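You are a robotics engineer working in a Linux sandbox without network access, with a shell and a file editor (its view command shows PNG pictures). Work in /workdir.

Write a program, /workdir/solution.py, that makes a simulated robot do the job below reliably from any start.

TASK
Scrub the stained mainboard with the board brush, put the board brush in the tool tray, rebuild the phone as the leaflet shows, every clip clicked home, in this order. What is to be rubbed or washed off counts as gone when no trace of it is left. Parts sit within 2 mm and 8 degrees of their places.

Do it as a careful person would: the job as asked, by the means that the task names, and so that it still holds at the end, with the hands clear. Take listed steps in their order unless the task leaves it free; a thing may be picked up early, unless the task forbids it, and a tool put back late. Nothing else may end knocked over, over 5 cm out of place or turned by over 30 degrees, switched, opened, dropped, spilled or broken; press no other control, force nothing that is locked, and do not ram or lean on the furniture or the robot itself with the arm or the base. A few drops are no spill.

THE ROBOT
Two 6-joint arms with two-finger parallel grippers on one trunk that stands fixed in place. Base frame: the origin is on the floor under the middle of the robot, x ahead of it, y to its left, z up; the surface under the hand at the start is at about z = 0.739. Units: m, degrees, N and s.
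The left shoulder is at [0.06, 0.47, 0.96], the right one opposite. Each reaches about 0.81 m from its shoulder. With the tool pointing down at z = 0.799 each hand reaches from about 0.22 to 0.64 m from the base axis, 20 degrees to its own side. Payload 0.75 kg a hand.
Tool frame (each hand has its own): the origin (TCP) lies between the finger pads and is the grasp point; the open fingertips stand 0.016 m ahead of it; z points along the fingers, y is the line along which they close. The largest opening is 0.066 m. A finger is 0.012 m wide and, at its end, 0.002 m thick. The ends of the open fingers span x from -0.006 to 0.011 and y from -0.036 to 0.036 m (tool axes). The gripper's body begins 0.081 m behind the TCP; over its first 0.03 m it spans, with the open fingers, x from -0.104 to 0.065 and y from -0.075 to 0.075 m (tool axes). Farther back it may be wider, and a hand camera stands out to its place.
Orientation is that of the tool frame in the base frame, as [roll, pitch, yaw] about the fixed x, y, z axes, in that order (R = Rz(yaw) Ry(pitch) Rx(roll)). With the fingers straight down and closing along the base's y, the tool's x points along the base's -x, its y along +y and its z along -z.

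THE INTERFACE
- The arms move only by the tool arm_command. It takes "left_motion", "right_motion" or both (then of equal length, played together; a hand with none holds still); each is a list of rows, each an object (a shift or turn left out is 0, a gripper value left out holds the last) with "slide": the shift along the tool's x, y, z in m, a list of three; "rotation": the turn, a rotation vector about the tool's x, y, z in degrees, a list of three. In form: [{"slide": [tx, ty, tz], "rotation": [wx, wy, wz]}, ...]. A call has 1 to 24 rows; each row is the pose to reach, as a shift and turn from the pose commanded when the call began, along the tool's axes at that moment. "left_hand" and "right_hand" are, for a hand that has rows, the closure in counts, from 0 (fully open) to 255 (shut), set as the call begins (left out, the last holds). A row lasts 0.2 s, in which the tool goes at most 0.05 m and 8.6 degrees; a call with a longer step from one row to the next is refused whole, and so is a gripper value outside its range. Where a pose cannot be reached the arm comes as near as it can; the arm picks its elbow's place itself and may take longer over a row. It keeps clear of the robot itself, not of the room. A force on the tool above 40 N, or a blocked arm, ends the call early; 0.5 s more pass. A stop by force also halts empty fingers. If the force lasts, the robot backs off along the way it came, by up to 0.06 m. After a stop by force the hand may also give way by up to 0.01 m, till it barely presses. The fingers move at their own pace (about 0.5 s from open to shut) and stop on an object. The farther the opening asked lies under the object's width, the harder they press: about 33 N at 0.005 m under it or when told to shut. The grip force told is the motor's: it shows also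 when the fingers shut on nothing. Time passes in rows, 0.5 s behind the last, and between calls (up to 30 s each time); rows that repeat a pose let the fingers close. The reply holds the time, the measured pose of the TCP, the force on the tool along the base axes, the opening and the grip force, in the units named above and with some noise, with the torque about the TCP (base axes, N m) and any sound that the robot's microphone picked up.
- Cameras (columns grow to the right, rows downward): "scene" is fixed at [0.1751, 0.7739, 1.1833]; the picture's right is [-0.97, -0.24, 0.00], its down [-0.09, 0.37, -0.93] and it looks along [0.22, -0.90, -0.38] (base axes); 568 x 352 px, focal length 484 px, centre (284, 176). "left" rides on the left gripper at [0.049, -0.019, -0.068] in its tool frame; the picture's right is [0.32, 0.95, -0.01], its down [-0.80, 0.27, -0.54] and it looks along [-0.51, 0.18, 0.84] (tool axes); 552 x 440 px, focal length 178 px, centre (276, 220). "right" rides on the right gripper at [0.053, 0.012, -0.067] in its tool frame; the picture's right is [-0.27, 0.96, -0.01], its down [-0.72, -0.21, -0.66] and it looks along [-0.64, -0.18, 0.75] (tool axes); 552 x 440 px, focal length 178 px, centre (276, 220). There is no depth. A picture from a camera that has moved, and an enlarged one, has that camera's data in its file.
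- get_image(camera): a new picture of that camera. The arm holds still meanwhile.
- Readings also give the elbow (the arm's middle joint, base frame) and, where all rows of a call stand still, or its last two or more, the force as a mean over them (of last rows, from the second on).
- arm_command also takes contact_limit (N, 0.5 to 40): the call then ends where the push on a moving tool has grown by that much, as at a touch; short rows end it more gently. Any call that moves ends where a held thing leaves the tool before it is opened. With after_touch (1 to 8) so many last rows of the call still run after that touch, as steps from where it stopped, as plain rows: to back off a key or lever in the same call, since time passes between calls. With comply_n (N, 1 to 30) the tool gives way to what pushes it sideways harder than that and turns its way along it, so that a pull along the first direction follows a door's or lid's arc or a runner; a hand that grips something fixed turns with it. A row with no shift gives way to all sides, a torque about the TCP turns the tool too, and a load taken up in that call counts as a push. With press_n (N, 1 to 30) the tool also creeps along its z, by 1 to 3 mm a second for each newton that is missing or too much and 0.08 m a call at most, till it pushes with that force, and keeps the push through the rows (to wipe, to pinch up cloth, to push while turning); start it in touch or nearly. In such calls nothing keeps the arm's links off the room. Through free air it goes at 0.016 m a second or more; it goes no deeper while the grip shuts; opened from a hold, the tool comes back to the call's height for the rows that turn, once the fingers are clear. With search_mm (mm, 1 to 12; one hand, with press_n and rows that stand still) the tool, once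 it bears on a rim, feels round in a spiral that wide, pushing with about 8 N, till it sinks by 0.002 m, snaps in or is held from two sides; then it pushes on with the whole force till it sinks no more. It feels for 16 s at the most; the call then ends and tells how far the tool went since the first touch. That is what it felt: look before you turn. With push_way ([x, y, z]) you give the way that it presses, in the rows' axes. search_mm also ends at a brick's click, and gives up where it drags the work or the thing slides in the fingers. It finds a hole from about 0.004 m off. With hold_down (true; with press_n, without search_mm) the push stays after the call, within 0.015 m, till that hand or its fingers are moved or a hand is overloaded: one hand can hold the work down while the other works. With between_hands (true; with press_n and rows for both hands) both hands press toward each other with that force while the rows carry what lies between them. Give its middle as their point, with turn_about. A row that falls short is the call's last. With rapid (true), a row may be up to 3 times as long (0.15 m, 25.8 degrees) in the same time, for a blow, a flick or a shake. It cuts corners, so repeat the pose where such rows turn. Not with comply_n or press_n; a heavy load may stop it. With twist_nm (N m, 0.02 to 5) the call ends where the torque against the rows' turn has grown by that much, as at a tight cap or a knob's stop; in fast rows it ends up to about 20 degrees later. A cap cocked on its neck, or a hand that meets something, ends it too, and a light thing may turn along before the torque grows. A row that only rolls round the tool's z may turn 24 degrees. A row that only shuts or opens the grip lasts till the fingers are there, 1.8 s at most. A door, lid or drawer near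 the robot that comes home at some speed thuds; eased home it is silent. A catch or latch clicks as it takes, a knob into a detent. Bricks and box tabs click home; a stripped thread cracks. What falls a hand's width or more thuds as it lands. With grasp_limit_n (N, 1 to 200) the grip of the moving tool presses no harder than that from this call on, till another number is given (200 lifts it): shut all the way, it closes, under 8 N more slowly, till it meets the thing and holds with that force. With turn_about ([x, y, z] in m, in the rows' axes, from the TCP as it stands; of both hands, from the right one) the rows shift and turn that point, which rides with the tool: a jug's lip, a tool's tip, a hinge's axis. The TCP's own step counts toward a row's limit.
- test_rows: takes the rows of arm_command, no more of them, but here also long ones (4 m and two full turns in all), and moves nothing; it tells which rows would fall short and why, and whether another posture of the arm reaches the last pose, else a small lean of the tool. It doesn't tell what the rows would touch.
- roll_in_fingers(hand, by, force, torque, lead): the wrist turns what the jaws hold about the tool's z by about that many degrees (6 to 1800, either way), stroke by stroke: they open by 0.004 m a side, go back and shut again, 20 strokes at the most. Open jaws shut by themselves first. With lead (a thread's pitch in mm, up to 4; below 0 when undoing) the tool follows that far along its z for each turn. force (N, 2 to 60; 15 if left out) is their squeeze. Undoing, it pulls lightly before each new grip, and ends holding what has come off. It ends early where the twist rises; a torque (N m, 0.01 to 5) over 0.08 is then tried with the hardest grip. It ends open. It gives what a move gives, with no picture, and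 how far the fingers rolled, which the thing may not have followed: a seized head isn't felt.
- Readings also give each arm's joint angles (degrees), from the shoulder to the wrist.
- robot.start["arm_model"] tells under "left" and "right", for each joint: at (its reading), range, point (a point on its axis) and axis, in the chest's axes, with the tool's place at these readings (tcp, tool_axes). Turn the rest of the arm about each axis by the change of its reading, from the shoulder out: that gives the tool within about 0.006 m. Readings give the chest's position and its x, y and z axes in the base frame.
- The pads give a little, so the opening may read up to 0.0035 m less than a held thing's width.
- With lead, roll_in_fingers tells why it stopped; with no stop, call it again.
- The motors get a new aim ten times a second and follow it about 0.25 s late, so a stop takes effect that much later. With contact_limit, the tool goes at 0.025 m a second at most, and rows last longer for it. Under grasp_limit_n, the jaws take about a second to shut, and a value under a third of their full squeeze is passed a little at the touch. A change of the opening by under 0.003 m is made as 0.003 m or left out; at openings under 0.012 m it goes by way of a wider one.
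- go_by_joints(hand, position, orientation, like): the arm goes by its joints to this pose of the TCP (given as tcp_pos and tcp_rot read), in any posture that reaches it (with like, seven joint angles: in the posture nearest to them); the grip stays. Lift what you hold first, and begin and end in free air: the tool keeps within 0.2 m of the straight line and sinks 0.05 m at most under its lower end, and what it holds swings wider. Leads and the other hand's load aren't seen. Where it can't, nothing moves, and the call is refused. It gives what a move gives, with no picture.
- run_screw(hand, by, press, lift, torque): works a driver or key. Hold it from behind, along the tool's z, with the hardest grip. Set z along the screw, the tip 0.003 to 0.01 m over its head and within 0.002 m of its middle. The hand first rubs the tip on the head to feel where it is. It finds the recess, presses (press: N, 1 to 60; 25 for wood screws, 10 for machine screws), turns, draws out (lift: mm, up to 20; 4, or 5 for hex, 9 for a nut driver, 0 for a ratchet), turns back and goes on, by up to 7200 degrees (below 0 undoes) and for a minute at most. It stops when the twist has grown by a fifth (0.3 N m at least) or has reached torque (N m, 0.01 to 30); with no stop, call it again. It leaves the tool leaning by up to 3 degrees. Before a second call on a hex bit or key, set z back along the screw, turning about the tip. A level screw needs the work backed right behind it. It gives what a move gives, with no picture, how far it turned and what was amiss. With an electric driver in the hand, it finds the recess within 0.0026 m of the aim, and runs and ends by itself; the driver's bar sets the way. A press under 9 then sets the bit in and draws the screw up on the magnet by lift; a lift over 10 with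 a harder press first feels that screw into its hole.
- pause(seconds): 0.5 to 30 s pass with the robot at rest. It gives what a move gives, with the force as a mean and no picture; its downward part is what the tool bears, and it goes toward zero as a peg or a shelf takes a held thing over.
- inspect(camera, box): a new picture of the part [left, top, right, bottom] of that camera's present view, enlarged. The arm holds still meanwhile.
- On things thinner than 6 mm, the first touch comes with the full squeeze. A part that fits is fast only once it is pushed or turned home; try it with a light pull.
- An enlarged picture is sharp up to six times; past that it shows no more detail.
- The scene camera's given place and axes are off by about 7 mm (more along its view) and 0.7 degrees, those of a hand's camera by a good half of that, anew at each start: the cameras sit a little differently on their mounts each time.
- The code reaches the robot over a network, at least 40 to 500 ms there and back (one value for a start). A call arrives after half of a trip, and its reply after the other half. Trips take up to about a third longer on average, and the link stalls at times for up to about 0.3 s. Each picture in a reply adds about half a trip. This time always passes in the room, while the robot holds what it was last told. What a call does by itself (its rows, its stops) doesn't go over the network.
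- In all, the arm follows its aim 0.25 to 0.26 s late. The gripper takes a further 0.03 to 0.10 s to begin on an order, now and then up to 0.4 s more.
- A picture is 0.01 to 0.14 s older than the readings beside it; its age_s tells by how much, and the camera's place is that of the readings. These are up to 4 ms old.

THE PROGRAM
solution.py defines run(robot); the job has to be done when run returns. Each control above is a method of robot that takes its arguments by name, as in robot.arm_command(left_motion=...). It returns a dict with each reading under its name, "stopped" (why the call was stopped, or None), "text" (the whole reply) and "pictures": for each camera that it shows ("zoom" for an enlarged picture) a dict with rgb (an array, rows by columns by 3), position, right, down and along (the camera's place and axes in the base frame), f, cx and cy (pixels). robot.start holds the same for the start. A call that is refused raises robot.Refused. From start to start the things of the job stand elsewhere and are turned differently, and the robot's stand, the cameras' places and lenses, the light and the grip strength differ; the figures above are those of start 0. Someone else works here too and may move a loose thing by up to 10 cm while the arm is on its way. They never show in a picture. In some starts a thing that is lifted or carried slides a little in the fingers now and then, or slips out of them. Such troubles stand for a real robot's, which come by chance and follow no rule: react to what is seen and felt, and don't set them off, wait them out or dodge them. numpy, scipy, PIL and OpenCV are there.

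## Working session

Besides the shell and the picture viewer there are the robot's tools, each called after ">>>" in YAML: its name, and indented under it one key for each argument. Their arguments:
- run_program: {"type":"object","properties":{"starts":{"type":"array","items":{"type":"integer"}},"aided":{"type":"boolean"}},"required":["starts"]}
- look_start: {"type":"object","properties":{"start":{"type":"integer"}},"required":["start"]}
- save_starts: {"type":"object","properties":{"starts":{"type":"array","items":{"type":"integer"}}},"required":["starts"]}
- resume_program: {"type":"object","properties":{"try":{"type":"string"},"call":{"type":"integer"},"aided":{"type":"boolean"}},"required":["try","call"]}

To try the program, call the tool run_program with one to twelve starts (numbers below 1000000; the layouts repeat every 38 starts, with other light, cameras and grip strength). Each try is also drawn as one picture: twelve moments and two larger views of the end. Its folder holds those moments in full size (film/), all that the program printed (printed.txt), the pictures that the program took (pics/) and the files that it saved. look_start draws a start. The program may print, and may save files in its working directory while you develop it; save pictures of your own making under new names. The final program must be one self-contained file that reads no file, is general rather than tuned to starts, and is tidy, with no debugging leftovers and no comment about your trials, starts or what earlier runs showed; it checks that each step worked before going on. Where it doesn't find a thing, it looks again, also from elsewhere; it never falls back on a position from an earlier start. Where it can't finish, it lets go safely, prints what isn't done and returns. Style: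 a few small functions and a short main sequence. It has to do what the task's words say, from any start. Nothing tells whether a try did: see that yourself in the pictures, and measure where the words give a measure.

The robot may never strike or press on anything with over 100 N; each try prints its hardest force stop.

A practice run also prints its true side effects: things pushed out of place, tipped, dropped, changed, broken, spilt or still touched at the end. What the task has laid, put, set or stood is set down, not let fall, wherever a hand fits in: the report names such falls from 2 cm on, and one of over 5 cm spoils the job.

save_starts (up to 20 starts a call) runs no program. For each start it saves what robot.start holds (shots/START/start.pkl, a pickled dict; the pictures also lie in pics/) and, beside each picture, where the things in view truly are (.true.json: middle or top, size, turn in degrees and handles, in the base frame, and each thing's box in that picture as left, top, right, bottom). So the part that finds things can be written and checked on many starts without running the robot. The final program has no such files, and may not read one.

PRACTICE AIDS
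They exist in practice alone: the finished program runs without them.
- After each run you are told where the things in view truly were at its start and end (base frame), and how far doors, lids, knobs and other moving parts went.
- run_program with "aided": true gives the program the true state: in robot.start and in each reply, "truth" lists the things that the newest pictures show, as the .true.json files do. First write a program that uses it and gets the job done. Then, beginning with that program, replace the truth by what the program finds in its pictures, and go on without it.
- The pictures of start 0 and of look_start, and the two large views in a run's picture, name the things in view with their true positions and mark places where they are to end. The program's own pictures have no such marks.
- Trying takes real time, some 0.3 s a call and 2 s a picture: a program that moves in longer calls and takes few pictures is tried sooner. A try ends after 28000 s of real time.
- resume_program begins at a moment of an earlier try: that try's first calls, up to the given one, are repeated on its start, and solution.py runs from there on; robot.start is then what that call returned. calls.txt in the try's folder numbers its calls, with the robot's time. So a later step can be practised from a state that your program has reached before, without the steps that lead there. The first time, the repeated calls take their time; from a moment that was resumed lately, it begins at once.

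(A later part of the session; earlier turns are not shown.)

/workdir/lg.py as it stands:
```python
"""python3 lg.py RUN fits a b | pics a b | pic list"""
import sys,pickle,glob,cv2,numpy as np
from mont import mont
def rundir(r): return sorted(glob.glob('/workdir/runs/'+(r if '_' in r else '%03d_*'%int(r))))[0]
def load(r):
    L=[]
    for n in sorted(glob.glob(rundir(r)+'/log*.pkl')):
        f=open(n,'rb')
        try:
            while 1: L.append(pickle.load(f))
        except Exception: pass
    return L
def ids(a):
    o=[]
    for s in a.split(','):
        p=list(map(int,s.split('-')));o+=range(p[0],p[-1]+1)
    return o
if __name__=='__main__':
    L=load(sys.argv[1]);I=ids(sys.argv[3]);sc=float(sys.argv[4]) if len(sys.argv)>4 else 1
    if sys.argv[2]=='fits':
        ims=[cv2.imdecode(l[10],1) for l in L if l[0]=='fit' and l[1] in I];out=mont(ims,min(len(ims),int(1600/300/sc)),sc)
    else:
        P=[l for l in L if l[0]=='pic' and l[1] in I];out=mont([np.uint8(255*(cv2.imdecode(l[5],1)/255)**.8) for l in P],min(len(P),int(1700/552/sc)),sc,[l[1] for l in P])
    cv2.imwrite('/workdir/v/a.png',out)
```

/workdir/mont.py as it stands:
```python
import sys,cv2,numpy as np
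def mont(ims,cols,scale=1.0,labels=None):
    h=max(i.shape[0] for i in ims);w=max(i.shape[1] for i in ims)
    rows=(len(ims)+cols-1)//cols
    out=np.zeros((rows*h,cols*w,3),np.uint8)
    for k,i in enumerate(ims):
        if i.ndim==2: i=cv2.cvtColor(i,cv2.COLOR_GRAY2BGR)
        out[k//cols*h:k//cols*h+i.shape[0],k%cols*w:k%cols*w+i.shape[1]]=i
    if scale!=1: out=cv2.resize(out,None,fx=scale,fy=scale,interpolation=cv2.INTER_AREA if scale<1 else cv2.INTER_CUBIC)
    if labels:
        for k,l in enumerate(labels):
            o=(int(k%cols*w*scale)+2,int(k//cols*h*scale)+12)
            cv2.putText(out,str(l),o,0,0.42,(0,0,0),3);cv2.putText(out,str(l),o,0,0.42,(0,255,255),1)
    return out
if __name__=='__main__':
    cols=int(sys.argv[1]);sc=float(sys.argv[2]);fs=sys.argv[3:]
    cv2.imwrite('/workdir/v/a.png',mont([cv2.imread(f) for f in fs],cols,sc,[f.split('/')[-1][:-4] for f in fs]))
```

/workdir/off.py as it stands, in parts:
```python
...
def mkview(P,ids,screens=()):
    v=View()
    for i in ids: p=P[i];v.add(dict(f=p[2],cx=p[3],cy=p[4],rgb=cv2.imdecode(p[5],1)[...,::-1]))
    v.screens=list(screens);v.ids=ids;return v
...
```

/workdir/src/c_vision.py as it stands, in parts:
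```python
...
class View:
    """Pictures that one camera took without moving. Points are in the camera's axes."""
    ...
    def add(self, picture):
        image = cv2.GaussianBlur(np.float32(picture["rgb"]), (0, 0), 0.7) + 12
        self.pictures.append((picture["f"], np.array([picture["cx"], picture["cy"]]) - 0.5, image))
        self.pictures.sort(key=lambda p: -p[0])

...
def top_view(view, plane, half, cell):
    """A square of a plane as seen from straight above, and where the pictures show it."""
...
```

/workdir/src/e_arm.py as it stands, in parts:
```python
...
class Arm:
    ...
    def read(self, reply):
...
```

```bash
cd /workdir && cat src/a_math.py src/c_vision.py
```

```text
from collections import namedtuple
from contextlib import suppress
from itertools import product
from operator import itemgetter

import cv2
import numpy as np
from numpy.linalg import inv, norm
from scipy import fft
from scipy.ndimage import gaussian_filter1d
from scipy.spatial.transform import Rotation

# ---------------------------------------------------------------- geometry
# Lengths are in mm, angles in degrees, poses are 4 x 4 matrices.

X, Y, Z = np.eye(3)
first = itemgetter(0)


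def pose(shift=(0, 0, 0), turn=(0, 0, 0)):
    """The pose with this origin and this rotation vector."""
    T = np.eye(4)
    T[:3, :3] = cv2.Rodrigues(np.radians(np.array(turn, float)))[0]
    T[:3, 3] = shift
    return T


def spin(turn):
    return pose(turn=turn)


def nudge(x):
    return pose(x[:3], x[3:6])


def as_vector(T):
    """Origin and rotation vector of a pose; the inverse of nudge."""
    R = T[:3, :3]
    w = np.array([R[2, 1] - R[1, 2], R[0, 2] - R[2, 0], R[1, 0] - R[0, 1]]) / 2
    if np.trace(R) < 0:
        return np.r_[T[:3, 3], Rotation.from_matrix(R).as_rotvec(degrees=True)]
    angle = np.arctan2(norm(w), (np.trace(R) - 1) / 2)
    return np.concatenate([T[:3, 3], np.degrees(w / np.sinc(angle / np.pi))])


def apply(T, points):
    return np.asarray(points) @ T[:3, :3].T + T[:3, 3]


def unit(v):
    return v / np.maximum(norm(v, axis=-1, keepdims=True), 1e-9)


def heading(v):
    return np.degrees(np.arctan2(v[1], v[0]))


def wrap(angle, period=360):
    return (angle + period / 2) % period - period / 2


def tilt(T):
    return np.degrees(np.arccos(np.clip(T[2, 2], -1, 1)))


def level(T):
    """The same pose with its z upright."""
    return pose(T[:3, 3], heading(T[:, 0]) * Z)


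def raised(T, height):
    return pose(height * Z) @ T


def between(A, B, t):
    """The pose at the fraction t of the straight way from A to B."""
    return A @ nudge(t * as_vector(inv(A) @ B))


def adjoint(T):
    """Turns a small motion in the axes of T into the same motion in the outer axes."""
    A = np.zeros((6, 6))
    A[:3, :3] = A[3:, 3:] = T[:3, :3]
    A[:3, 3:] = np.radians(np.cross(T[:3, 3], T[:3, :3].T).T)
    return A


# -------------------------------------------------------------- kinematics

SHOULDER = {"left": np.array([60., 470, 960]), "right": np.array([60., -470, 960])}
MIRROR = {"left": np.array([-1, 1, 1, -1, 1, -1]), "right": np.ones(6)}
AXES = np.array([Z, Y, Y, X, Y, X])
HAND_LENGTH, CROOK = 199.75, 59.55
LINKS = [pose(), pose([CROOK, 0, 300], -90 * Y), pose(300 * X), pose(), pose(), pose(HAND_LENGTH * X, 90 * Y)]


def chain(side, q):
    """The frames of the six joints and of the tool."""
    frames = [pose(SHOULDER[side])]
    for angle, axis, link in zip(q * MIRROR[side], AXES, LINKS):
        frames.append(frames[-1] @ spin(angle * axis) @ link)
    return frames


def forward(side, q):
    return chain(side, q)[-1]


def jacobian(side, q):
    """The tool's motion, in its own axes, for one degree of each joint."""
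    frames = np.array(chain(side, q))
    frames = inv(frames[-1]) @ frames[:-1]
    axes = np.einsum("jab,jb->ja", frames[:, :3, :3], AXES * MIRROR[side][:, None])
    return np.c_[np.radians(np.cross(frames[:, :3, 3], axes)), axes].T


def inverse(side, T):
    """The joint angles for a tool pose, or for many, with the elbow up and the wrist bent down."""
    upper, crook = np.hypot(300, CROOK), np.arctan2(CROOK, 300)
    x, y, z = np.moveaxis(T[..., :3, 3] - HAND_LENGTH * T[..., :3, 2] - SHOULDER[side], -1, 0)
    span, waist = np.sqrt(x * x + y * y + z * z), np.arctan2(y, x)
    lift = np.arccos(z / span) - np.arccos(np.minimum(1, (span ** 2 + CROOK ** 2) / (2 * upper * span))) - crook
    elbow = np.arccos(np.clip((span ** 2 - upper ** 2 - 300 ** 2) / (600 * upper), -1, 1)) + crook
    x, y, z = np.moveaxis(T[..., :3, :3], (-2, -1), (0, 1))
    x, y = x * np.cos(waist) + y * np.sin(waist), y * np.cos(waist) - x * np.sin(waist)
    x, z = x * np.sin(lift + elbow) + z * np.cos(lift + elbow), z * np.sin(lift + elbow) - x * np.cos(lift + elbow)
    bends = np.arctan2(y[2], -z[2]), np.arccos(np.clip(x[2], -1, 1)), np.arctan2(x[1], -x[0])
    return np.degrees(np.stack([waist, lift, elbow, *bends], -1)) * MIRROR[side]


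# ------------------------------------------------------------------ seeing

SHORT = 25      # the radius up to which a thing can come to rest on its edge


def camera_pose(picture):
    T = pose(np.array(picture["position"]) * 1000)
    T[:3, :3] = Rotation.from_matrix(np.stack([picture[axis] for axis in ("right", "down", "along")], 1)).as_matrix()
    return T


class View:
    """Pictures that one camera took without moving. Points are in the camera's axes."""

    def __init__(self):
        self.pictures, self.screens = [], []

    def add(self, picture):
        image = cv2.GaussianBlur(np.float32(picture["rgb"]), (0, 0), 0.7) + 12
        self.pictures.append((picture["f"], np.array([picture["cx"], picture["cy"]]) - 0.5, image))
        self.pictures.sort(key=lambda p: -p[0])

    def screen_off(self, bodies, keep=False):
        """Leave out what lies behind these convex bodies."""
        self.screens = self.screens if keep else []
        for corners in bodies:
            corners = np.c_[corners[:, :2], corners[:, 2].clip(3)]
            hull = corners[cv2.convexHull(np.float32(corners[:, :2] / corners[:, 2:]), returnPoints=False)[:, 0]]
            self.screens.append(unit(np.cross(np.roll(hull, -1, 0), hull)))

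    def flattened(self, plane, half, cell):
        """A view with just a square of a plane in it, as an eye far over it would see that; and this eye's pose."""
        image, shown = top_view(self, plane, half, cell)
        view, far = View(), 1e4
        view.pictures = [(far / cell, np.full(2, (len(image) - 1) / 2), np.where(shown[..., None], image, np.nan)[::-1].copy())]
        return view, plane @ pose(far * Z, 180 * X)

    def clear(self, points, margin=0.5):
        free = points[:, 2] > 10
        for normals in self.screens:
            free &= (points @ normals.T).max(1) > margin
        return free

    def sample(self, points):
        """The colours at rows of points, each row from the sharpest picture that holds it, and its focal length."""
        rays = points[..., :2] / np.maximum(points[..., 2:], 1)
        colours, focal = np.full(points.shape, 12, np.float32), np.zeros(len(points))
        for f, centre, image in self.pictures:
            pixels = np.float32(rays * f + centre)
            inside = (focal == 0) & ((pixels > 1) & (pixels < np.array(image.shape[1::-1]) - 2)).all((1, 2))
            if inside.any():
                colours[inside], focal[inside] = cv2.remap(image, pixels[inside], None, cv2.INTER_LINEAR), f
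        return colours, focal


class Edges:
    """How well the pictures show each edge point of a shape, at steps across the edge."""

    def __init__(self, view, edges, T, reach, step):
        points, ways, change = (part[view.clear(apply(T, edges[0]))] for part in edges)
        seen, along = apply(T, points), ways @ T[:3, :3].T
        across = unit(np.cross(seen, along))
        self.step, self.offsets = step, step * np.arange(-round(reach / step), round(reach / step) + 1)
        line = seen[:, None] + across[:, None] * self.offsets[:, None]
        colours, focal = view.sample(np.concatenate([line + s * along[:, None] for s in (-.3, 0, .3)], 1))
        ok = focal > 0
        colours = colours[ok].reshape(-1, 3, len(self.offsets), 3).mean(1)
        slope = 3 * gaussian_filter1d(colours, 1.2, axis=1, order=1, mode="nearest")
        self.pixel = seen[ok, 2] / focal[ok]
        contrast = slope / colours * np.maximum(1, self.pixel / step)[:, None, None]
        expected = np.nan_to_num(change[ok])[:, None]
        fitting = np.where(norm(expected, axis=2) > 0.5, (1.5 * (unit(contrast) * unit(expected)).sum(2) + .3).clip(0, 1), 1)
        power = (contrast ** 2).sum(2)
        self.score, self.strength = fitting * power / (power + 0.2 ** 2), fitting * norm(slope, axis=2)
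        self.weight = np.where(norm(change[ok], axis=1) < 0.3, 0.3, 1)
        self.points, across = points[ok], across[ok] @ T[:3, :3]
        self.slopes = np.c_[across, np.radians(np.cross(self.points, across))]

    def nearest(self, spread):
        """The offset of the likeliest edge at each point, and its score."""
        m, rows = self.strength, np.arange(len(self.strength))
        peak = np.pad((m[:, 1:-1] > m[:, :-2]) & (m[:, 1:-1] >= m[:, 2:]), ((0, 0), (1, 1)))
        merit = peak * self.score * np.sqrt(m) * np.exp(-0.5 * (self.offsets / spread) ** 2)
        k = merit.argmax(1).clip(1, len(self.offsets) - 2)
        a, b, c = m[rows, k - 1], m[rows, k], m[rows, k + 1]
        return (self.offsets[k] + self.step * (0.5 * (a - c) / (a - 2 * b + c - 1e-9)).clip(-1, 1),
                (peak * self.score)[rows, k])

    def best_move(self, covariance):
        """A random search, within the prior, for the small motion that puts most points on edges."""
        random, root = np.random.default_rng(0), np.linalg.cholesky(covariance)
        some = np.arange(0, len(self.score), len(self.score) // 300 + 1)
        slopes = self.slopes[some] @ root / self.step
        typical = np.sqrt((slopes ** 2).sum(1).mean())
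        best = np.zeros((1, 6))
        for spread in (1.3, 0.6, 0.3, 0.15):
            score = gaussian_filter1d(self.score[some], max(0.5, typical * spread / 5), axis=1) * self.weight[some, None]
            tries = np.r_[best, best[np.arange(1200) % len(best)] + spread * random.normal(size=(1200, 6))]
            k = (tries @ slopes.T + len(self.offsets) / 2).astype(int).clip(0, len(self.offsets) - 1)
            merit = score[np.arange(len(some)), k].mean(1) - 0.002 * (tries ** 2).sum(1)
            best = tries[np.argsort(-merit)[:12]]
        return root @ best[0]


def refine(view, shape, T, prior, move, search):
    """Improve the motion from T to a shape in a view, first searching within a covariance.

    Gives the share of the edges found, the motion, its information matrix and a narrower covariance to search.
    """
    start = T @ nudge(move)
    visible = shape.edges(inv(start)[:3, 3])
    edges = Edges(view, visible, start, 1, 1)
    if len(edges.pixel) < 12:
        return 0.0, move, np.zeros((6, 6)), None
    fine = max(0.12, np.percentile(edges.pixel, 25))
    spread = edges.slopes.T @ edges.slopes / len(edges.slopes)
    doubt = np.sqrt(np.trace(spread @ search))
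    edges = Edges(view, visible, start, 3.5 * doubt + 3 * fine, max(fine, doubt / 12))
    if len(edges.pixel):
        move = as_vector(nudge(move) @ nudge(edges.best_move(search)))
    for reach in (max(6 * fine, doubt / 2), 5 * fine, 4 * fine, 3.5 * fine):
        edges = Edges(view, visible, T @ nudge(move), reach + fine, max(0.7 * fine, reach / 10))
        offset, score = edges.nearest(reach / 1.5)
        noise = np.hypot(0.07, 0.3 * edges.pixel) * np.sqrt(5 / shape.step)
        step = np.zeros(6)
        for _ in range(4):
            found = score / (1 + ((offset - edges.slopes @ step) / (reach / 2)) ** 2) ** 2
            weighted = edges.slopes.T * (found * edges.weight / noise ** 2)
            step = np.linalg.solve(weighted @ edges.slopes + prior, weighted @ offset - prior @ move)
        move = as_vector(nudge(move) @ nudge(step))
    narrower = inv(prior + spread / (doubt / 4.5) ** 2) if doubt > 0.6 else None
    return found @ edges.weight / max(edges.weight.sum(), 10), move, weighted @ edges.slopes, narrower


def fit(view, shape, T, covariance, hint=None):
    """Match a shape near the pose T, or near a hinted pose that tells its bearing and turn."""
    prior, search, best = inv(covariance), covariance, (-1, np.zeros(6))
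    if hint is not None:
        ray, told = unit(inv(T)[:3, :3] @ hint[:3, 3]), np.diag([0, 0, 0, 0, 0, 0.1])
        told[:3, :3] = (np.eye(3) - np.outer(ray, ray)) / shape.step ** 2
        search = inv(prior + told)
        best = -1, search @ told @ as_vector(inv(T) @ hint)
    while search is not None:
        *result, search = refine(view, shape, T, prior, best[1], search)
        best = max(best, result, key=first)
    return best


def top_view(view, plane, half, cell):
    """A square of a plane as seen from straight above, and where the pictures show it."""
    steps = np.arange(-round(half / cell), round(half / cell)) * cell
    steps = (steps[:, None] + cell * np.array([.25, .75])).ravel()
    points = np.float32(plane[:3, 3] + steps[:, None] * plane[:3, 0] + steps[:, None, None] * plane[:3, 1])
    rays = points[..., :2] / np.maximum(points[..., 2:], 1)
    image, shown = np.ones(points.shape, np.float32), np.zeros(points.shape[:2], bool)
    for f, centre, picture in view.pictures[::-1]:
        pixels = np.float32(rays * f + centre)
        layer = cv2.remap(picture, pixels, None, cv2.INTER_LINEAR, borderValue=np.nan)
        inside = np.isfinite(layer[..., 0])
        if (inside & shown).any():
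            layer *= image[inside & shown].mean(0) / layer[inside & shown].mean(0)
        image[inside], shown = layer[inside], shown | inside
    shown &= view.clear(points.reshape(-1, 3), 2).reshape(shown.shape)
    image, shown = (cv2.resize(np.float32(a), None, fx=.5, fy=.5, interpolation=cv2.INTER_AREA) for a in (image, shown))
    return image, cv2.erode(shown, np.ones((5, 5))) > 0.9


def features(image):
    """Per pixel: the direction of the edge there, and its signed steps in brightness and in two colour differences."""
    mix = np.float32([[.58, 1.4, -.8], [.58, 0, 1.6], [.58, -1.4, -.8]])
    tone = np.log(cv2.GaussianBlur(image, (0, 0), 0.6)) @ mix
    gx, gy = cv2.Sobel(tone, -1, 1, 0) / 4, cv2.Sobel(tone, -1, 0, 1) / 4
    scale = 1 / np.sqrt((gx ** 2 + gy ** 2).sum(2, keepdims=True) + 0.3 ** 2)
    gx, gy = gx * scale, gy * scale
    return np.dstack([(gx ** 2 - gy ** 2).sum(2), 2 * (gx * gy).sum(2), gx, gy])


class Survey:
    """Searches a square of a plane for shapes that lie flat in it."""

    def __init__(self, view, plane, half, cell, background=None):
        self.plane, self.cell = plane, cell
        self.image, self.shown = top_view(view, plane, half, cell)
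        self.size = cv2.getOptimalDFTSize(len(self.image))
        self.background = background or min(TRAY_WHITE, 1.3 * np.median(np.append(self.image[self.shown], 100)))
        seen = features(self.image) * self.shown[..., None]
        self.spectra = [self.spectrum(a) for a in (seen, (seen ** 2).sum(2), np.float32(self.shown))]

    @classmethod
    def near(cls, view, plane, shape, within):
        """A survey just large enough to find a shape within so many mm of the plane's origin."""
        return cls(view, plane, shape.radius + 5 * shape.step + within, shape.step)

    def spectrum(self, a):
        return fft.rfft2(a, (self.size, self.size), axes=(0, 1))

    def find(self, shape, yaws, count=1, attitude=np.eye(4)):
        """The best places of a shape, as (likeness, pose before the camera)."""
        drawing = shape.drawing(self.cell, self.background, attitude)
        n, best, turn = len(drawing), -1, 0
        span = len(self.image) - n + 1
        for yaw in yaws:
            turned = cv2.warpAffine(drawing, cv2.getRotationMatrix2D(((n - 1) / 2,) * 2, -float(yaw), 1), (n, n),
                                    borderMode=cv2.BORDER_REPLICATE)
            model, area = features(turned[..., :3]), cv2.dilate(turned[..., 3], np.ones((7, 7)))
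            power = (model ** 2).sum(2)
            products = [a * self.spectrum(b).conj() for a, b in zip(self.spectra, (model, area, power))]
            common, seen, shown = (fft.irfft2(p, (self.size, self.size))[:span, :span]
                                   for p in (products[0].sum(2), *products[1:]))
            likeness = 2 * common / (seen + np.maximum(shown, 0.7 * power.sum()))
            best, turn = np.maximum(best, likeness), np.where(likeness > best, yaw, turn)
        places = []
        for _ in range(count):
            row, column = np.unravel_index(best.argmax(), best.shape)
            x, y = (np.array([column, row]) + (1 - span) / 2) * self.cell
            T = pose([x, y, 0], turn[row, column] * Z) @ attitude
            places.append((best[row, column], self.plane @ T @ pose(-shape.face * Z)))
            best = np.where(np.hypot(*(np.indices(best.shape).T - [row, column]).T) < n / 4, -1, best)
        return places

    def spots(self, count):
        """Places, as poses before the camera, where something small stands out from even ground."""
        def around(image, ring):
            return np.array([np.roll(image, np.round(shift / self.cell).astype(int), (0, 1)) for shift in ring])
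        tone = np.log(self.image)
        ring = around(tone, disc(24)[::2])
        ground = np.median(ring, 0)
        inner, outer = (norm(a - ground, axis=3).clip(0, 0.6) for a in (around(tone, [*disc(3)[2::8], *disc(7)[::4]]), ring))
        rough, line = np.sort(outer, 0)[:12].mean(0), np.minimum(outer[:8], outer[8:]).max(0)
        merit = np.float32((inner.mean(0) - 2 * rough - line / 2) * around(self.shown, disc(20)[::4]).all(0))
        peaks = np.argwhere((merit == cv2.dilate(merit, np.ones((9, 9)))) & (merit > 0.08))
        peaks = peaks[np.argsort(-merit[tuple(peaks.T)])[:count]]
        return [self.plane @ pose([x, y, 0]) for y, x in (peaks + (1 - len(merit)) / 2) * self.cell]


def facing(point, eye):
    """The plane through a point that lies square to an eye's view of it."""
    ray = unit(eye[:3, 3] - point)
    return pose(point, np.degrees(np.arccos(ray[2])) * unit(np.cross(Z, ray)))


def guesses(thing, view, eye, point, within):
    """For each way that a thing may lie: how like it something near the point looks, and its pose in the room."""
    flat, square_on = (Survey.near(view, inv(eye) @ plane, thing.shape, within) for plane in (pose(point), facing(point, eye)))
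    found = [(flat if tilt(attitude) % 180 == 0 else square_on).find(thing.shape, yaws, 1, attitude)[0]
             for attitude, yaws in thing.lies()]
    return [(likeness, eye @ T) for likeness, T in found]


def resemblance(shape, sights, T):
    """How like a shape at the pose T some sights look."""
    planes = [facing(apply(T, shape.face * Z), eye) for _, eye in sights]
    return np.mean([Survey.near(view, inv(eye) @ plane, shape, 1.5).find(shape, [0], 1, spin(as_vector(inv(plane) @ T)[3:]))[0][0]
                    for (view, eye), plane in zip(sights, planes)])


def size_noise(T, share):
    """The covariance of a pose before the camera that comes of misjudging a thing's size by this share."""
    ray = np.r_[share * inv(T)[:3, 3], 0, 0, 0]
    return np.outer(ray, ray)


def triangulate(shape, sights, T, depth, doubt):
    """Fit a shape near the pose T in several sights. Gives the share of its edges found, and its pose."""
    ray = np.r_[depth * unit((inv(T) @ sights[0][1])[:3, 3]), 0, 0, 0]
    P, qualities = np.diag(doubt) ** 2, []
    for view, eye in 2 * sights:
        P = P + (0.4 if len(sights) < 4 else 0.7) ** 2 * np.eye(6) + np.outer(ray, ray) * (len(qualities) < 2)
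        S = P + size_noise(inv(eye) @ T, 0.016) + 0.3 ** 2 * np.eye(6)
        quality, move, information = fit(view, shape, inv(eye) @ T, S)
        T, P = T @ nudge(P @ np.linalg.solve(S, move)), P - P @ information @ inv(np.eye(6) + S @ information) @ P
        qualities.append(quality)
    return np.prod(qualities[len(sights):]) ** (1 / len(sights)), T


def off_colour(shape, sights, T):
    """How far the colours that some sights show on a shape at the pose T are from its own."""
    points, misses = np.concatenate(np.linspace(shape.hull, shape.hull.mean(0), 5)[1:]), [[0]]
    for view, eye in sights:
        seen = apply(inv(eye) @ T, points)
        labels, sides, _ = shape.cast((inv(T) @ eye)[:3, 3], points)
        colours, focal = view.sample(seen[:, None])
        own = shape.colours[labels]
        miss, vivid = np.log(colours[:, 0]) - own, np.ptp(own, axis=1)
        light, hue = abs(miss.mean(1) + 0.3 * sides) - 0.7 - vivid / 2, np.ptp(miss, axis=1) - 0.3 - vivid / 2
        misses.append(np.nan_to_num(np.maximum(light, hue).clip(0, 0.5))[(labels > 0) & (focal > 0) & view.clear(seen)])
    return np.median(np.concatenate(misses))


def recognise(thing, sights, point, within, unlikely):
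    """A score for the pose near the point that explains pairs of sights best, and that pose.

    A sight is a view and its eye; the function unlikely tells what else speaks against a pose.
    """
    def judge(likeness, order, T, depth):
        quality, T = triangulate(shape, order, T, depth, np.r_[.7, .7, .7, [10, 10, 6] / (1 + thing.roughness[3:])])
        DEBUG.guess(thing, likeness, quality, T)
        if shape.radius < SHORT:
            edge_on = np.mean([max(0, 1 - 2 * abs(unit((inv(T) @ eye)[:3, 3])[2])) for _, eye in sights])
            likeness = (0.7 * resemblance(shape, sights, T) + 0.3 * quality - thing.small * off_colour(shape, sights, T)
                        - 0.5 * thing.thin * edge_on + 0.1 * (tilt(T) < 20))
        return likeness + quality - unlikely(apply(T, shape.hull)), T

    def evidence(result):
        score, T = result
        shown, usual = (len(shape.edges(eye)[0]) for eye in ((inv(T) @ sights[0][1])[:3, 3], np.array([20, 30, 150])))
        return score - 0.3 * max(0, 1 - shown / usual)

    shape, found = thing.shape, []
    for k in range(0, len(sights), 2):
        eyes = np.array([eye[:3, 3] for _, eye in sights[k:k + 2]])
        for pair in zip(*(guesses(thing, *sight, point, within) for sight in sights[k:k + 2])):
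            rays = [apply(T, shape.face * Z) for _, T in pair] - eyes
            stretch, gap = np.linalg.lstsq(rays.T * [1, -1], eyes[1] - eyes[0], rcond=None)[:2]
            cross = gap.sum() < 2.5 ** 2 and abs(stretch - 1).max() < 0.25
            found += [(likeness, [sights[i ^ (k + n)] for i in range(len(sights))], pose(cross * (stretch[n] - 1) * rays[n]) @ T,
                       3.5 if cross else 8) for n, (likeness, T) in enumerate(pair)]
    found.sort(key=lambda guess: (round(tilt(guess[2])) % 180 > 0, -guess[0]))
    best = max((judge(*guess) for guess in found[:1 + 4 * len(sights)]), key=evidence)
    turns = [yaw * Z for yaw in range(0, 90, 15) if thing.fold == 4]
    turns += [12 * way * axis for axis in (X, Y) for way in (-1, 1) if shape.radius < SHORT and 15 < tilt(best[1]) < 165]
    for turn in turns:
        best = max(best, judge(0, sights, best[1] @ spin(turn), 2), key=first)
    return best


def changes(before, after, plane, half, radius):
    """Points of a square of a plane at which two sights of it differ by something of this radius, the plainest first."""
    (then, shown_then), (now, shown) = (top_view(view, inv(eye) @ plane, half, 1) for view, eye in (before, after))
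    then, now, near = np.log(then), np.log(now), np.ones((3, 3))
    now -= np.median((now - then)[shown & shown_then], 0)
    change = np.max([np.maximum(a - cv2.dilate(b, near), cv2.erode(b, near) - a) for a, b in ((now, then), (then, now))], (0, 3))
    merit = cv2.GaussianBlur((change.clip(0.08, 0.4) - 0.08) * (shown & shown_then), (0, 0), radius / 2.5)
    peaks = np.argwhere((merit == cv2.dilate(merit, np.ones(2 * [int(2 * radius)]))) & (merit > 0.01))
    DEBUG.changes(then, now, change, merit, peaks)
    return [apply(plane, [x, y, 0]) for y, x in peaks[np.argsort(-merit[tuple(peaks.T)])] + (1 - len(merit)) / 2]


class Clutter:
    """Where two sights show edges around a thing, which the fingers had better keep away from."""
    CELL = 0.8

    def __init__(self, thing, sights):
        plane, maps = pose([*thing.middle[:2], thing.foot + 6]), []
        for view, eye in sights:
            view.screen_off([apply(inv(eye) @ thing.pose, thing.shape.hull)], keep=True)
            image, shown = top_view(view, inv(eye) @ plane, thing.shape.radius + 28, self.CELL)
            maps.append((features(image)[..., 2:] ** 2).sum(2) ** 2 * shown)
        self.frame, self.map = inv(plane) @ thing.pose, cv2.GaussianBlur(np.mean(maps, 0), (0, 0), 2)

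    def __call__(self, points):
        cells = (apply(self.frame, points) / self.CELL + len(self.map) / 2).astype(int).clip(0, len(self.map) - 1)
        return self.map[cells[:, 1], cells[:, 0]].mean()


class Thing:
    """Something whose pose is tracked: in the room, or in the tool's axes while a hand holds it.

    fold tells in how many turns about its z it looks the same, roughness how far off its shape can make it seem,
    loose whether it may lie on another face, and seen where it last was before a camera.
    """
    roughness, loose, seen = np.zeros(6), False, None

    def __init__(self, name, shape, fold=1):
        self.name, self.shape, self.fold, self.pose, self.hand, self.slot = name, shape, fold, None, None, None

    @property
    def place(self):
        return self.hand.tool @ self.pose if self.hand else self.pose

    @property
    def middle(self):
        return apply(self.place, self.shape.face * Z)

    @property
    def foot(self):
        return apply(self.place, self.shape.hull)[:, 2].min()

    def lies(self, coarse=1):
        """Attitudes and turns to search it in: upright; if it is loose, upside down; if also short, all between."""
        step, size = coarse * np.clip(130 / self.shape.radius, 3, 15), self.shape.radius if self.loose else np.inf
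        return ([(spin(lean * X), np.arange(0, 360 / self.fold, step)) for lean in (0, 180)[:1 + (size < 50)]]
                + [(spin(lean * X) @ spin(side * Z), np.arange(0, 360, step)) for lean in (28, 55, 90, 125, 152)
                   for side in np.arange(0, 360 / self.fold, 45 if self.fold == 4 else 90) if size < SHORT])


class Belief:
    """A Kalman filter over the arms' errors, the height of the table and the poses of things."""
    # per arm: six joint offsets, three bends under weight, a shift of the shoulder and the camera's seat
    ARM_DOUBT = np.array([.7, 1.5, 2, 2.5, 2.5, 2, .7, 1.2, .4, 2, 2, 2, 2.7, 2.7, 5.5, .35, .35, .35])
    ARM_DRIFT = np.array([0, 0, 0, .04, .04, .04, 0, 0, 0, .25, .25, .25, 0, 0, 0, 0, 0, 0])
    READING = np.diag([.1, .1, .1, .04, .04, .04]) ** 2

    def __init__(self, table):
        self.state, self.covariance, self.things = np.array([table], float), np.array([[12.0 ** 2]]), []
        self.lasting = [0]      # what only views of the phone and of the fingers may change

    @property
    def table(self):
        return self.state[0]

    def reserve(self, count):
        self.state, self.covariance = np.pad(self.state, (0, count)), np.pad(self.covariance, (0, count))
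        return np.arange(len(self.state))[-count:]

    def loosen(self, slot, doubt):
        self.covariance[slot, slot] += np.square(doubt)

    def put(self, thing, T, doubt, hand=None):
        """Start a thing afresh. In the room, the doubt of its height counts from the table."""
        if thing.slot is None:
            thing.slot = self.reserve(6)
            self.things.append(thing)
        thing.pose, thing.hand, P = T, hand, self.covariance
        P[thing.slot], P[:, thing.slot] = 0, 0
        if hand is None:
            P[thing.slot[:3]] = np.outer(T[2, :3], P[0])
            P[:, thing.slot[:3]] = np.outer(P[:, 0], T[2, :3])
        self.loosen(thing.slot, doubt)

    def expect(self, arm, thing):
        """The thing's pose before the arm's camera, how that depends on the state, and its covariance."""
        T = inv(arm.mount if thing.hand is arm else arm.eye) @ thing.pose
        H = np.zeros((6, len(self.state)))
        H[:, thing.slot], H[:, arm.slot[12:]] = np.eye(6), -adjoint(inv(T))
        noise = 1e-2 * self.READING
        if thing.hand is not arm:
            from_tool = adjoint(inv(arm.mount @ T))
            H[:, arm.slot[:12]] = -from_tool @ arm.sensitivity()
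            noise = from_tool @ self.READING @ from_tool.T
        noise = noise + np.diag(thing.roughness) ** 2 + size_noise(T, 0.001 + 0.28 / thing.shape.radius)
        return T, H, H @ self.covariance @ H.T + noise

    def observe(self, arm, view, thing, least=0.35, hints=(None,)):
        """Match a thing in a view and learn from it if it is there. Gives the share of its edges found, or 0."""
        T, H, S = self.expect(arm, thing)
        quality, move, information = max((fit(view, thing.shape, T, S, hint) for hint in hints), key=first)
        surprise = np.sqrt(move @ inv(S) @ move)
        DEBUG.fit(arm, view, thing, T, S, move, quality, surprise)
        if quality < least or surprise > 7:
            return 0
        thing.seen = T @ nudge(move)
        self.update(H, S, move, information, self.lasting if isinstance(thing, Item) else [])
        return quality

    def feel(self, arm, thing, higher):
        """Learn from a touch of the fingertips that a thing lies so much higher than it was thought to."""
        H, height = np.zeros((1, len(self.state))), thing.pose[2, 3] + higher
        H[0, thing.slot[:3]], H[0, arm.slot[:12]] = thing.pose[2, :3], -arm.tool[2, :3] @ arm.sensitivity()[:3]
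        self.update(H, H @ self.covariance @ H.T + 0.1 ** 2, [higher], np.array([[1e4]]), self.lasting)
        thing.pose[2, 3] = height

    def update(self, H, S, move, information, frozen):
        PH = self.covariance @ H.T
        change, gain = PH @ np.linalg.solve(S, move), PH @ information @ inv(np.eye(len(S)) + S @ information) @ PH.T
        change[frozen] = gain[np.ix_(frozen, frozen)] = 0
        self.covariance -= gain
        self.covariance = (self.covariance + self.covariance.T) / 2 + np.diag(0.02 * change) ** 2
        self.state += change
        for thing in self.things:
            thing.pose = thing.pose @ nudge(change[thing.slot])
```

```bash
cd /workdir && cat off.py | head -60; cat > t53.py <<'E'
import sys
from off import *
from lg import load
from mont import mont
ims=[]
for r,calls in (('042_start158',(285,346)),('042_start159',(260,325))):
    L=load(r);P={l[1]:l for l in L if l[0]=='pic'}
    for l in L:
        if l[0]=='scan' and calls[0]<l[1]<=calls[1]+8:
            _,c,ids,screens,eye,plane,half=l
            v=View()
            for i in ids: p=P[i];v.add(dict(rgb=cv2.imdecode(p[5],1)[...,::-1],f=p[2],cx=p[3],cy=p[4]))
            v.screens=screens
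            im,sh=top_view(v,inv(eye)@plane,half+30,1)
            red,green,blue=cv2.split(np.log(im))
            mask=cv2.morphologyEx(np.uint8((green > red + 0.3) & (green > blue + 0.15)), cv2.MORPH_OPEN, np.ones((3, 3)))
            ims+=[np.uint8((im[...,::-1]-12).clip(0,255)),np.dstack([mask*255]*3)];print(r,c)
cv2.imwrite('v/a.png',mont(ims,4,1))
E
timeout 120 python3 -u t53.py
```

```text
"""offline helpers: rebuild views from a run's log"""
from solution import *
import lg,sys
def views(run):
    L=lg.load(run);P={l[1]:l for l in L if l[0]=='pic'};Fs={l[1]:l for l in L if l[0]=='fit'}
    return L,P,Fs
def mkview(P,ids,screens=()):
    v=View()
    for i in ids: p=P[i];v.add(dict(f=p[2],cx=p[3],cy=p[4],rgb=cv2.imdecode(p[5],1)[...,::-1]))
    v.screens=list(screens);v.ids=ids;return v
import glob
def bench(run):
    """the bench after the survey, with its scans' pictures, and the truth"""
    L,P,Fs=views(run);sc=[l for l in L if l[0]=='scans'][0]
    b=DEBUG.restore(None,sorted(glob.glob(lg.rundir(run)+'/ck*.pkl'),key=lambda f:int(f.split('ck')[-1][:-4]))[0])[0]
    return b,P,sc[1],sc[2]
def eye_of(b,p):
    A=[a for a in b.arms if a.side==p[6]][0];return A.pose_at(p[7])@A.mount
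def true_pose(b,truth,n):
    def tp(t): return pose(np.r_[(t.get('centre') or t['top'])[:2],t['foot_top_z'][0] if 'foot_top_z' in t else t['top'][2]-.004]*1000,t['yaw']*Z)
    return level(b.phone.pose)@inv(tp(truth['phone frame']))@tp(truth[n])
def ck(run,k):
    for f in sorted(glob.glob(lg.rundir(run)+'/ck*.pkl'),key=lambda f:int(f.split('ck')[-1][:-4])):
        b,kk=DEBUG.restore(None,f)
        if kk==k: return b
042_start158 293
042_start158 347
042_start158 354
042_start159 268
042_start159 320
```

View /workdir/v/a.png

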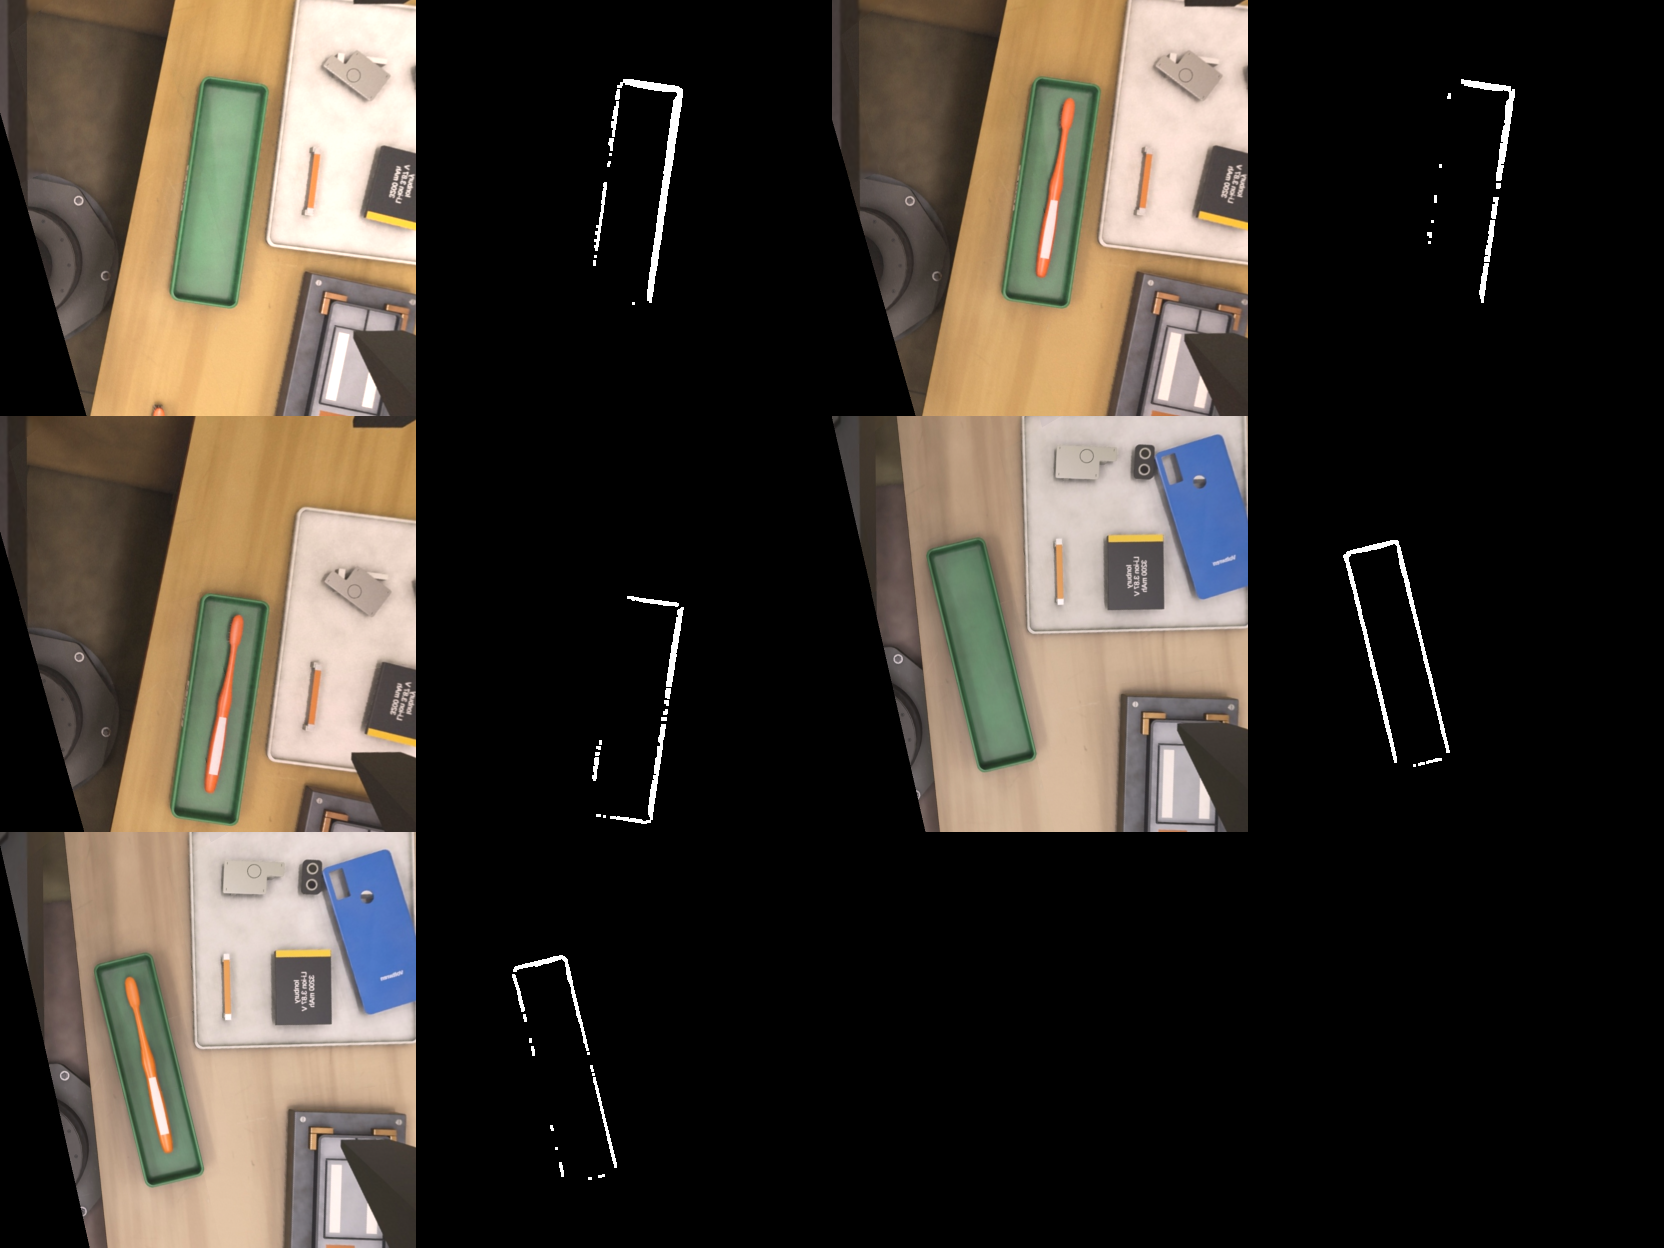

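```bash
cd /workdir && cat > t53.py <<'E'
import sys,re
from off import *
from lg import load
from mont import mont
ims=[]
for d in sorted(glob.glob('runs/042_*')):
    r=d[5:];L=load(r);P={l[1]:l for l in L if l[0]=='pic'}
    cs=[int(m) for m in re.findall(r'\[(\d+) \d+s\] tray',open(d+'/log.txt').read())]
    if r.endswith('158'): cs+=[347]
    for l in L:
        if l[0]=='scan' and l[1] in cs[:2]:
            _,c,ids,screens,eye,plane,half=l
            v=mkview(P,ids,screens)
            im,sh=top_view(v,inv(eye)@plane,half+30,1)
            red,green,blue=cv2.split(np.log(im))
            mask=cv2.morphologyEx(np.uint8((green > red + 0.05) & (2*green > red+blue + 0.25)), cv2.MORPH_OPEN, np.ones((3, 3)))
            con=max(cv2.findContours(mask, cv2.RETR_EXTERNAL, cv2.CHAIN_APPROX_SIMPLE)[0],key=cv2.contourArea)
            rect=cv2.minAreaRect(con);m=cv2.erode(cv2.fillPoly(0*mask,[np.int32(cv2.boxPoints(rect))],1),np.ones((15,15)))>0
            out=(cv2.dilate(np.uint8(m),np.ones((31,31)))==0)&sh
            print(r,c,np.round(rect[1]),'floor g-r',np.percentile((green-red)[m],[30,50]),'2g',np.percentile((2*green-red-blue)[m],[30,50]),'g-b',np.percentile((green-blue)[m],[30]),'out',np.percentile(np.minimum(green-red,green-blue)[out],[50,90,99,99.9]))
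E
timeout 120 python3 -u t53.py
```

```text
042_start154 284 [220.  68.] floor g-r [0.26 0.27] 2g [0.47 0.49] g-b [0.21] out [-0.07  0.    0.01  0.03]
042_start154 333 [220.  68.] floor g-r [0.19 0.21] 2g [0.35 0.39] g-b [0.18] out [-0.07  0.    0.01  0.02]
042_start158 293 [ 69. 227.] floor g-r [0.19 0.2 ] 2g [0.4  0.43] g-b [0.21] out [-0.16 -0.08 -0.06 -0.05]
042_start158 347 [ 69. 226.] floor g-r [0.1  0.14] 2g [0.27 0.32] g-b [0.18] out [-0.15 -0.09 -0.07 -0.06]
042_start159 268 [230.  61.] floor g-r [0.21 0.22] 2g [0.4  0.43] g-b [0.19] out [-0.14 -0.05 -0.03 -0.02]
042_start159 320 [230.  61.] floor g-r [0.13 0.16] 2g [0.28 0.33] g-b [0.17] out [-0.14 -0.05 -0.04 -0.02]
042_start160 291 [ 66. 248.] floor g-r [0.38 0.39] 2g [0.54 0.56] g-b [0.16] out [-0.03 -0.    0.04  0.05]
042_start160 340 [ 66. 249.] floor g-r [0.31 0.34] 2g [0.42 0.48] g-b [0.13] out [-0.02 -0.    0.04  0.05]
042_start161 317 [ 70. 222.] floor g-r [0.31 0.32] 2g [0.5  0.53] g-b [0.19] out [-0.1  -0.02 -0.01  0.01]
042_start161 367 [ 70. 222.] floor g-r [0.23 0.26] 2g [0.38 0.42] g-b [0.16] out [-0.1  -0.02 -0.01  0.01]
042_start164 326 [245.  62.] floor g-r [0.23 0.25] 2g [0.49 0.52] g-b [0.26] out [-0.09 -0.03 -0.    0.01]
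042_start164 379 [245.  62.] floor g-r [0.16 0.2 ] 2g [0.36 0.44] g-b [0.23] out [-0.09 -0.03 -0.    0.01]
042_start167 311 [ 67. 240.] floor g-r [0.38 0.4 ] 2g [0.63 0.66] g-b [0.25] out [0.02 0.08 0.1  0.1 ]
042_start167 355 [ 68. 240.] floor g-r [0.32 0.35] 2g [0.53 0.57] g-b [0.22] out [0.02 0.08 0.1  0.1 ]
042_start168 294 [ 69. 241.] floor g-r [0.29 0.3 ] 2g [0.44 0.46] g-b [0.15] out [-0.1   0.03  0.04  0.04]
042_start168 351 [ 69. 240.] floor g-r [0.24 0.26] 2g [0.36 0.39] g-b [0.12] out [-0.09  0.03  0.04  0.04]
042_start171 331 [ 73. 248.] floor g-r [0.39 0.41] 2g [0.6  0.63] g-b [0.21] out [-0.06  0.04  0.06  0.06]
042_start171 378 [ 73. 248.] floor g-r [0.32 0.36] 2g [0.49 0.56] g-b [0.18] out [-0.06  0.04  0.06  0.06]
042_start178 415 [240.  66.] floor g-r [0.27 0.29] 2g [0.49 0.54] g-b [0.23] out [-0.01  0.01  0.02  0.05]
042_start178 462 [240.  66.] floor g-r [0.21 0.23] 2g [0.4  0.44] g-b [0.2] out [-0.02  0.01  0.02  0.03]
042_start180 270 [ 67. 232.] floor g-r [0.24 0.25] 2g [0.46 0.49] g-b [0.22] out [-0.08 -0.03 -0.02 -0.01]
042_start180 322 [ 66. 232.] floor g-r [0.18 0.2 ] 2g [0.36 0.4 ] g-b [0.19] out [-0.09 -0.03 -0.02 -0.01]
042_start181 288 [245.  70.] floor g-r [0.28 0.3 ] 2g [0.55 0.58] g-b [0.27] out [-0.05  0.03  0.05  0.06]
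042_start181 336 [245.  70.] floor g-r [0.23 0.25] 2g [0.47 0.5 ] g-b [0.24] out [-0.05  0.03  0.05  0.05]
```

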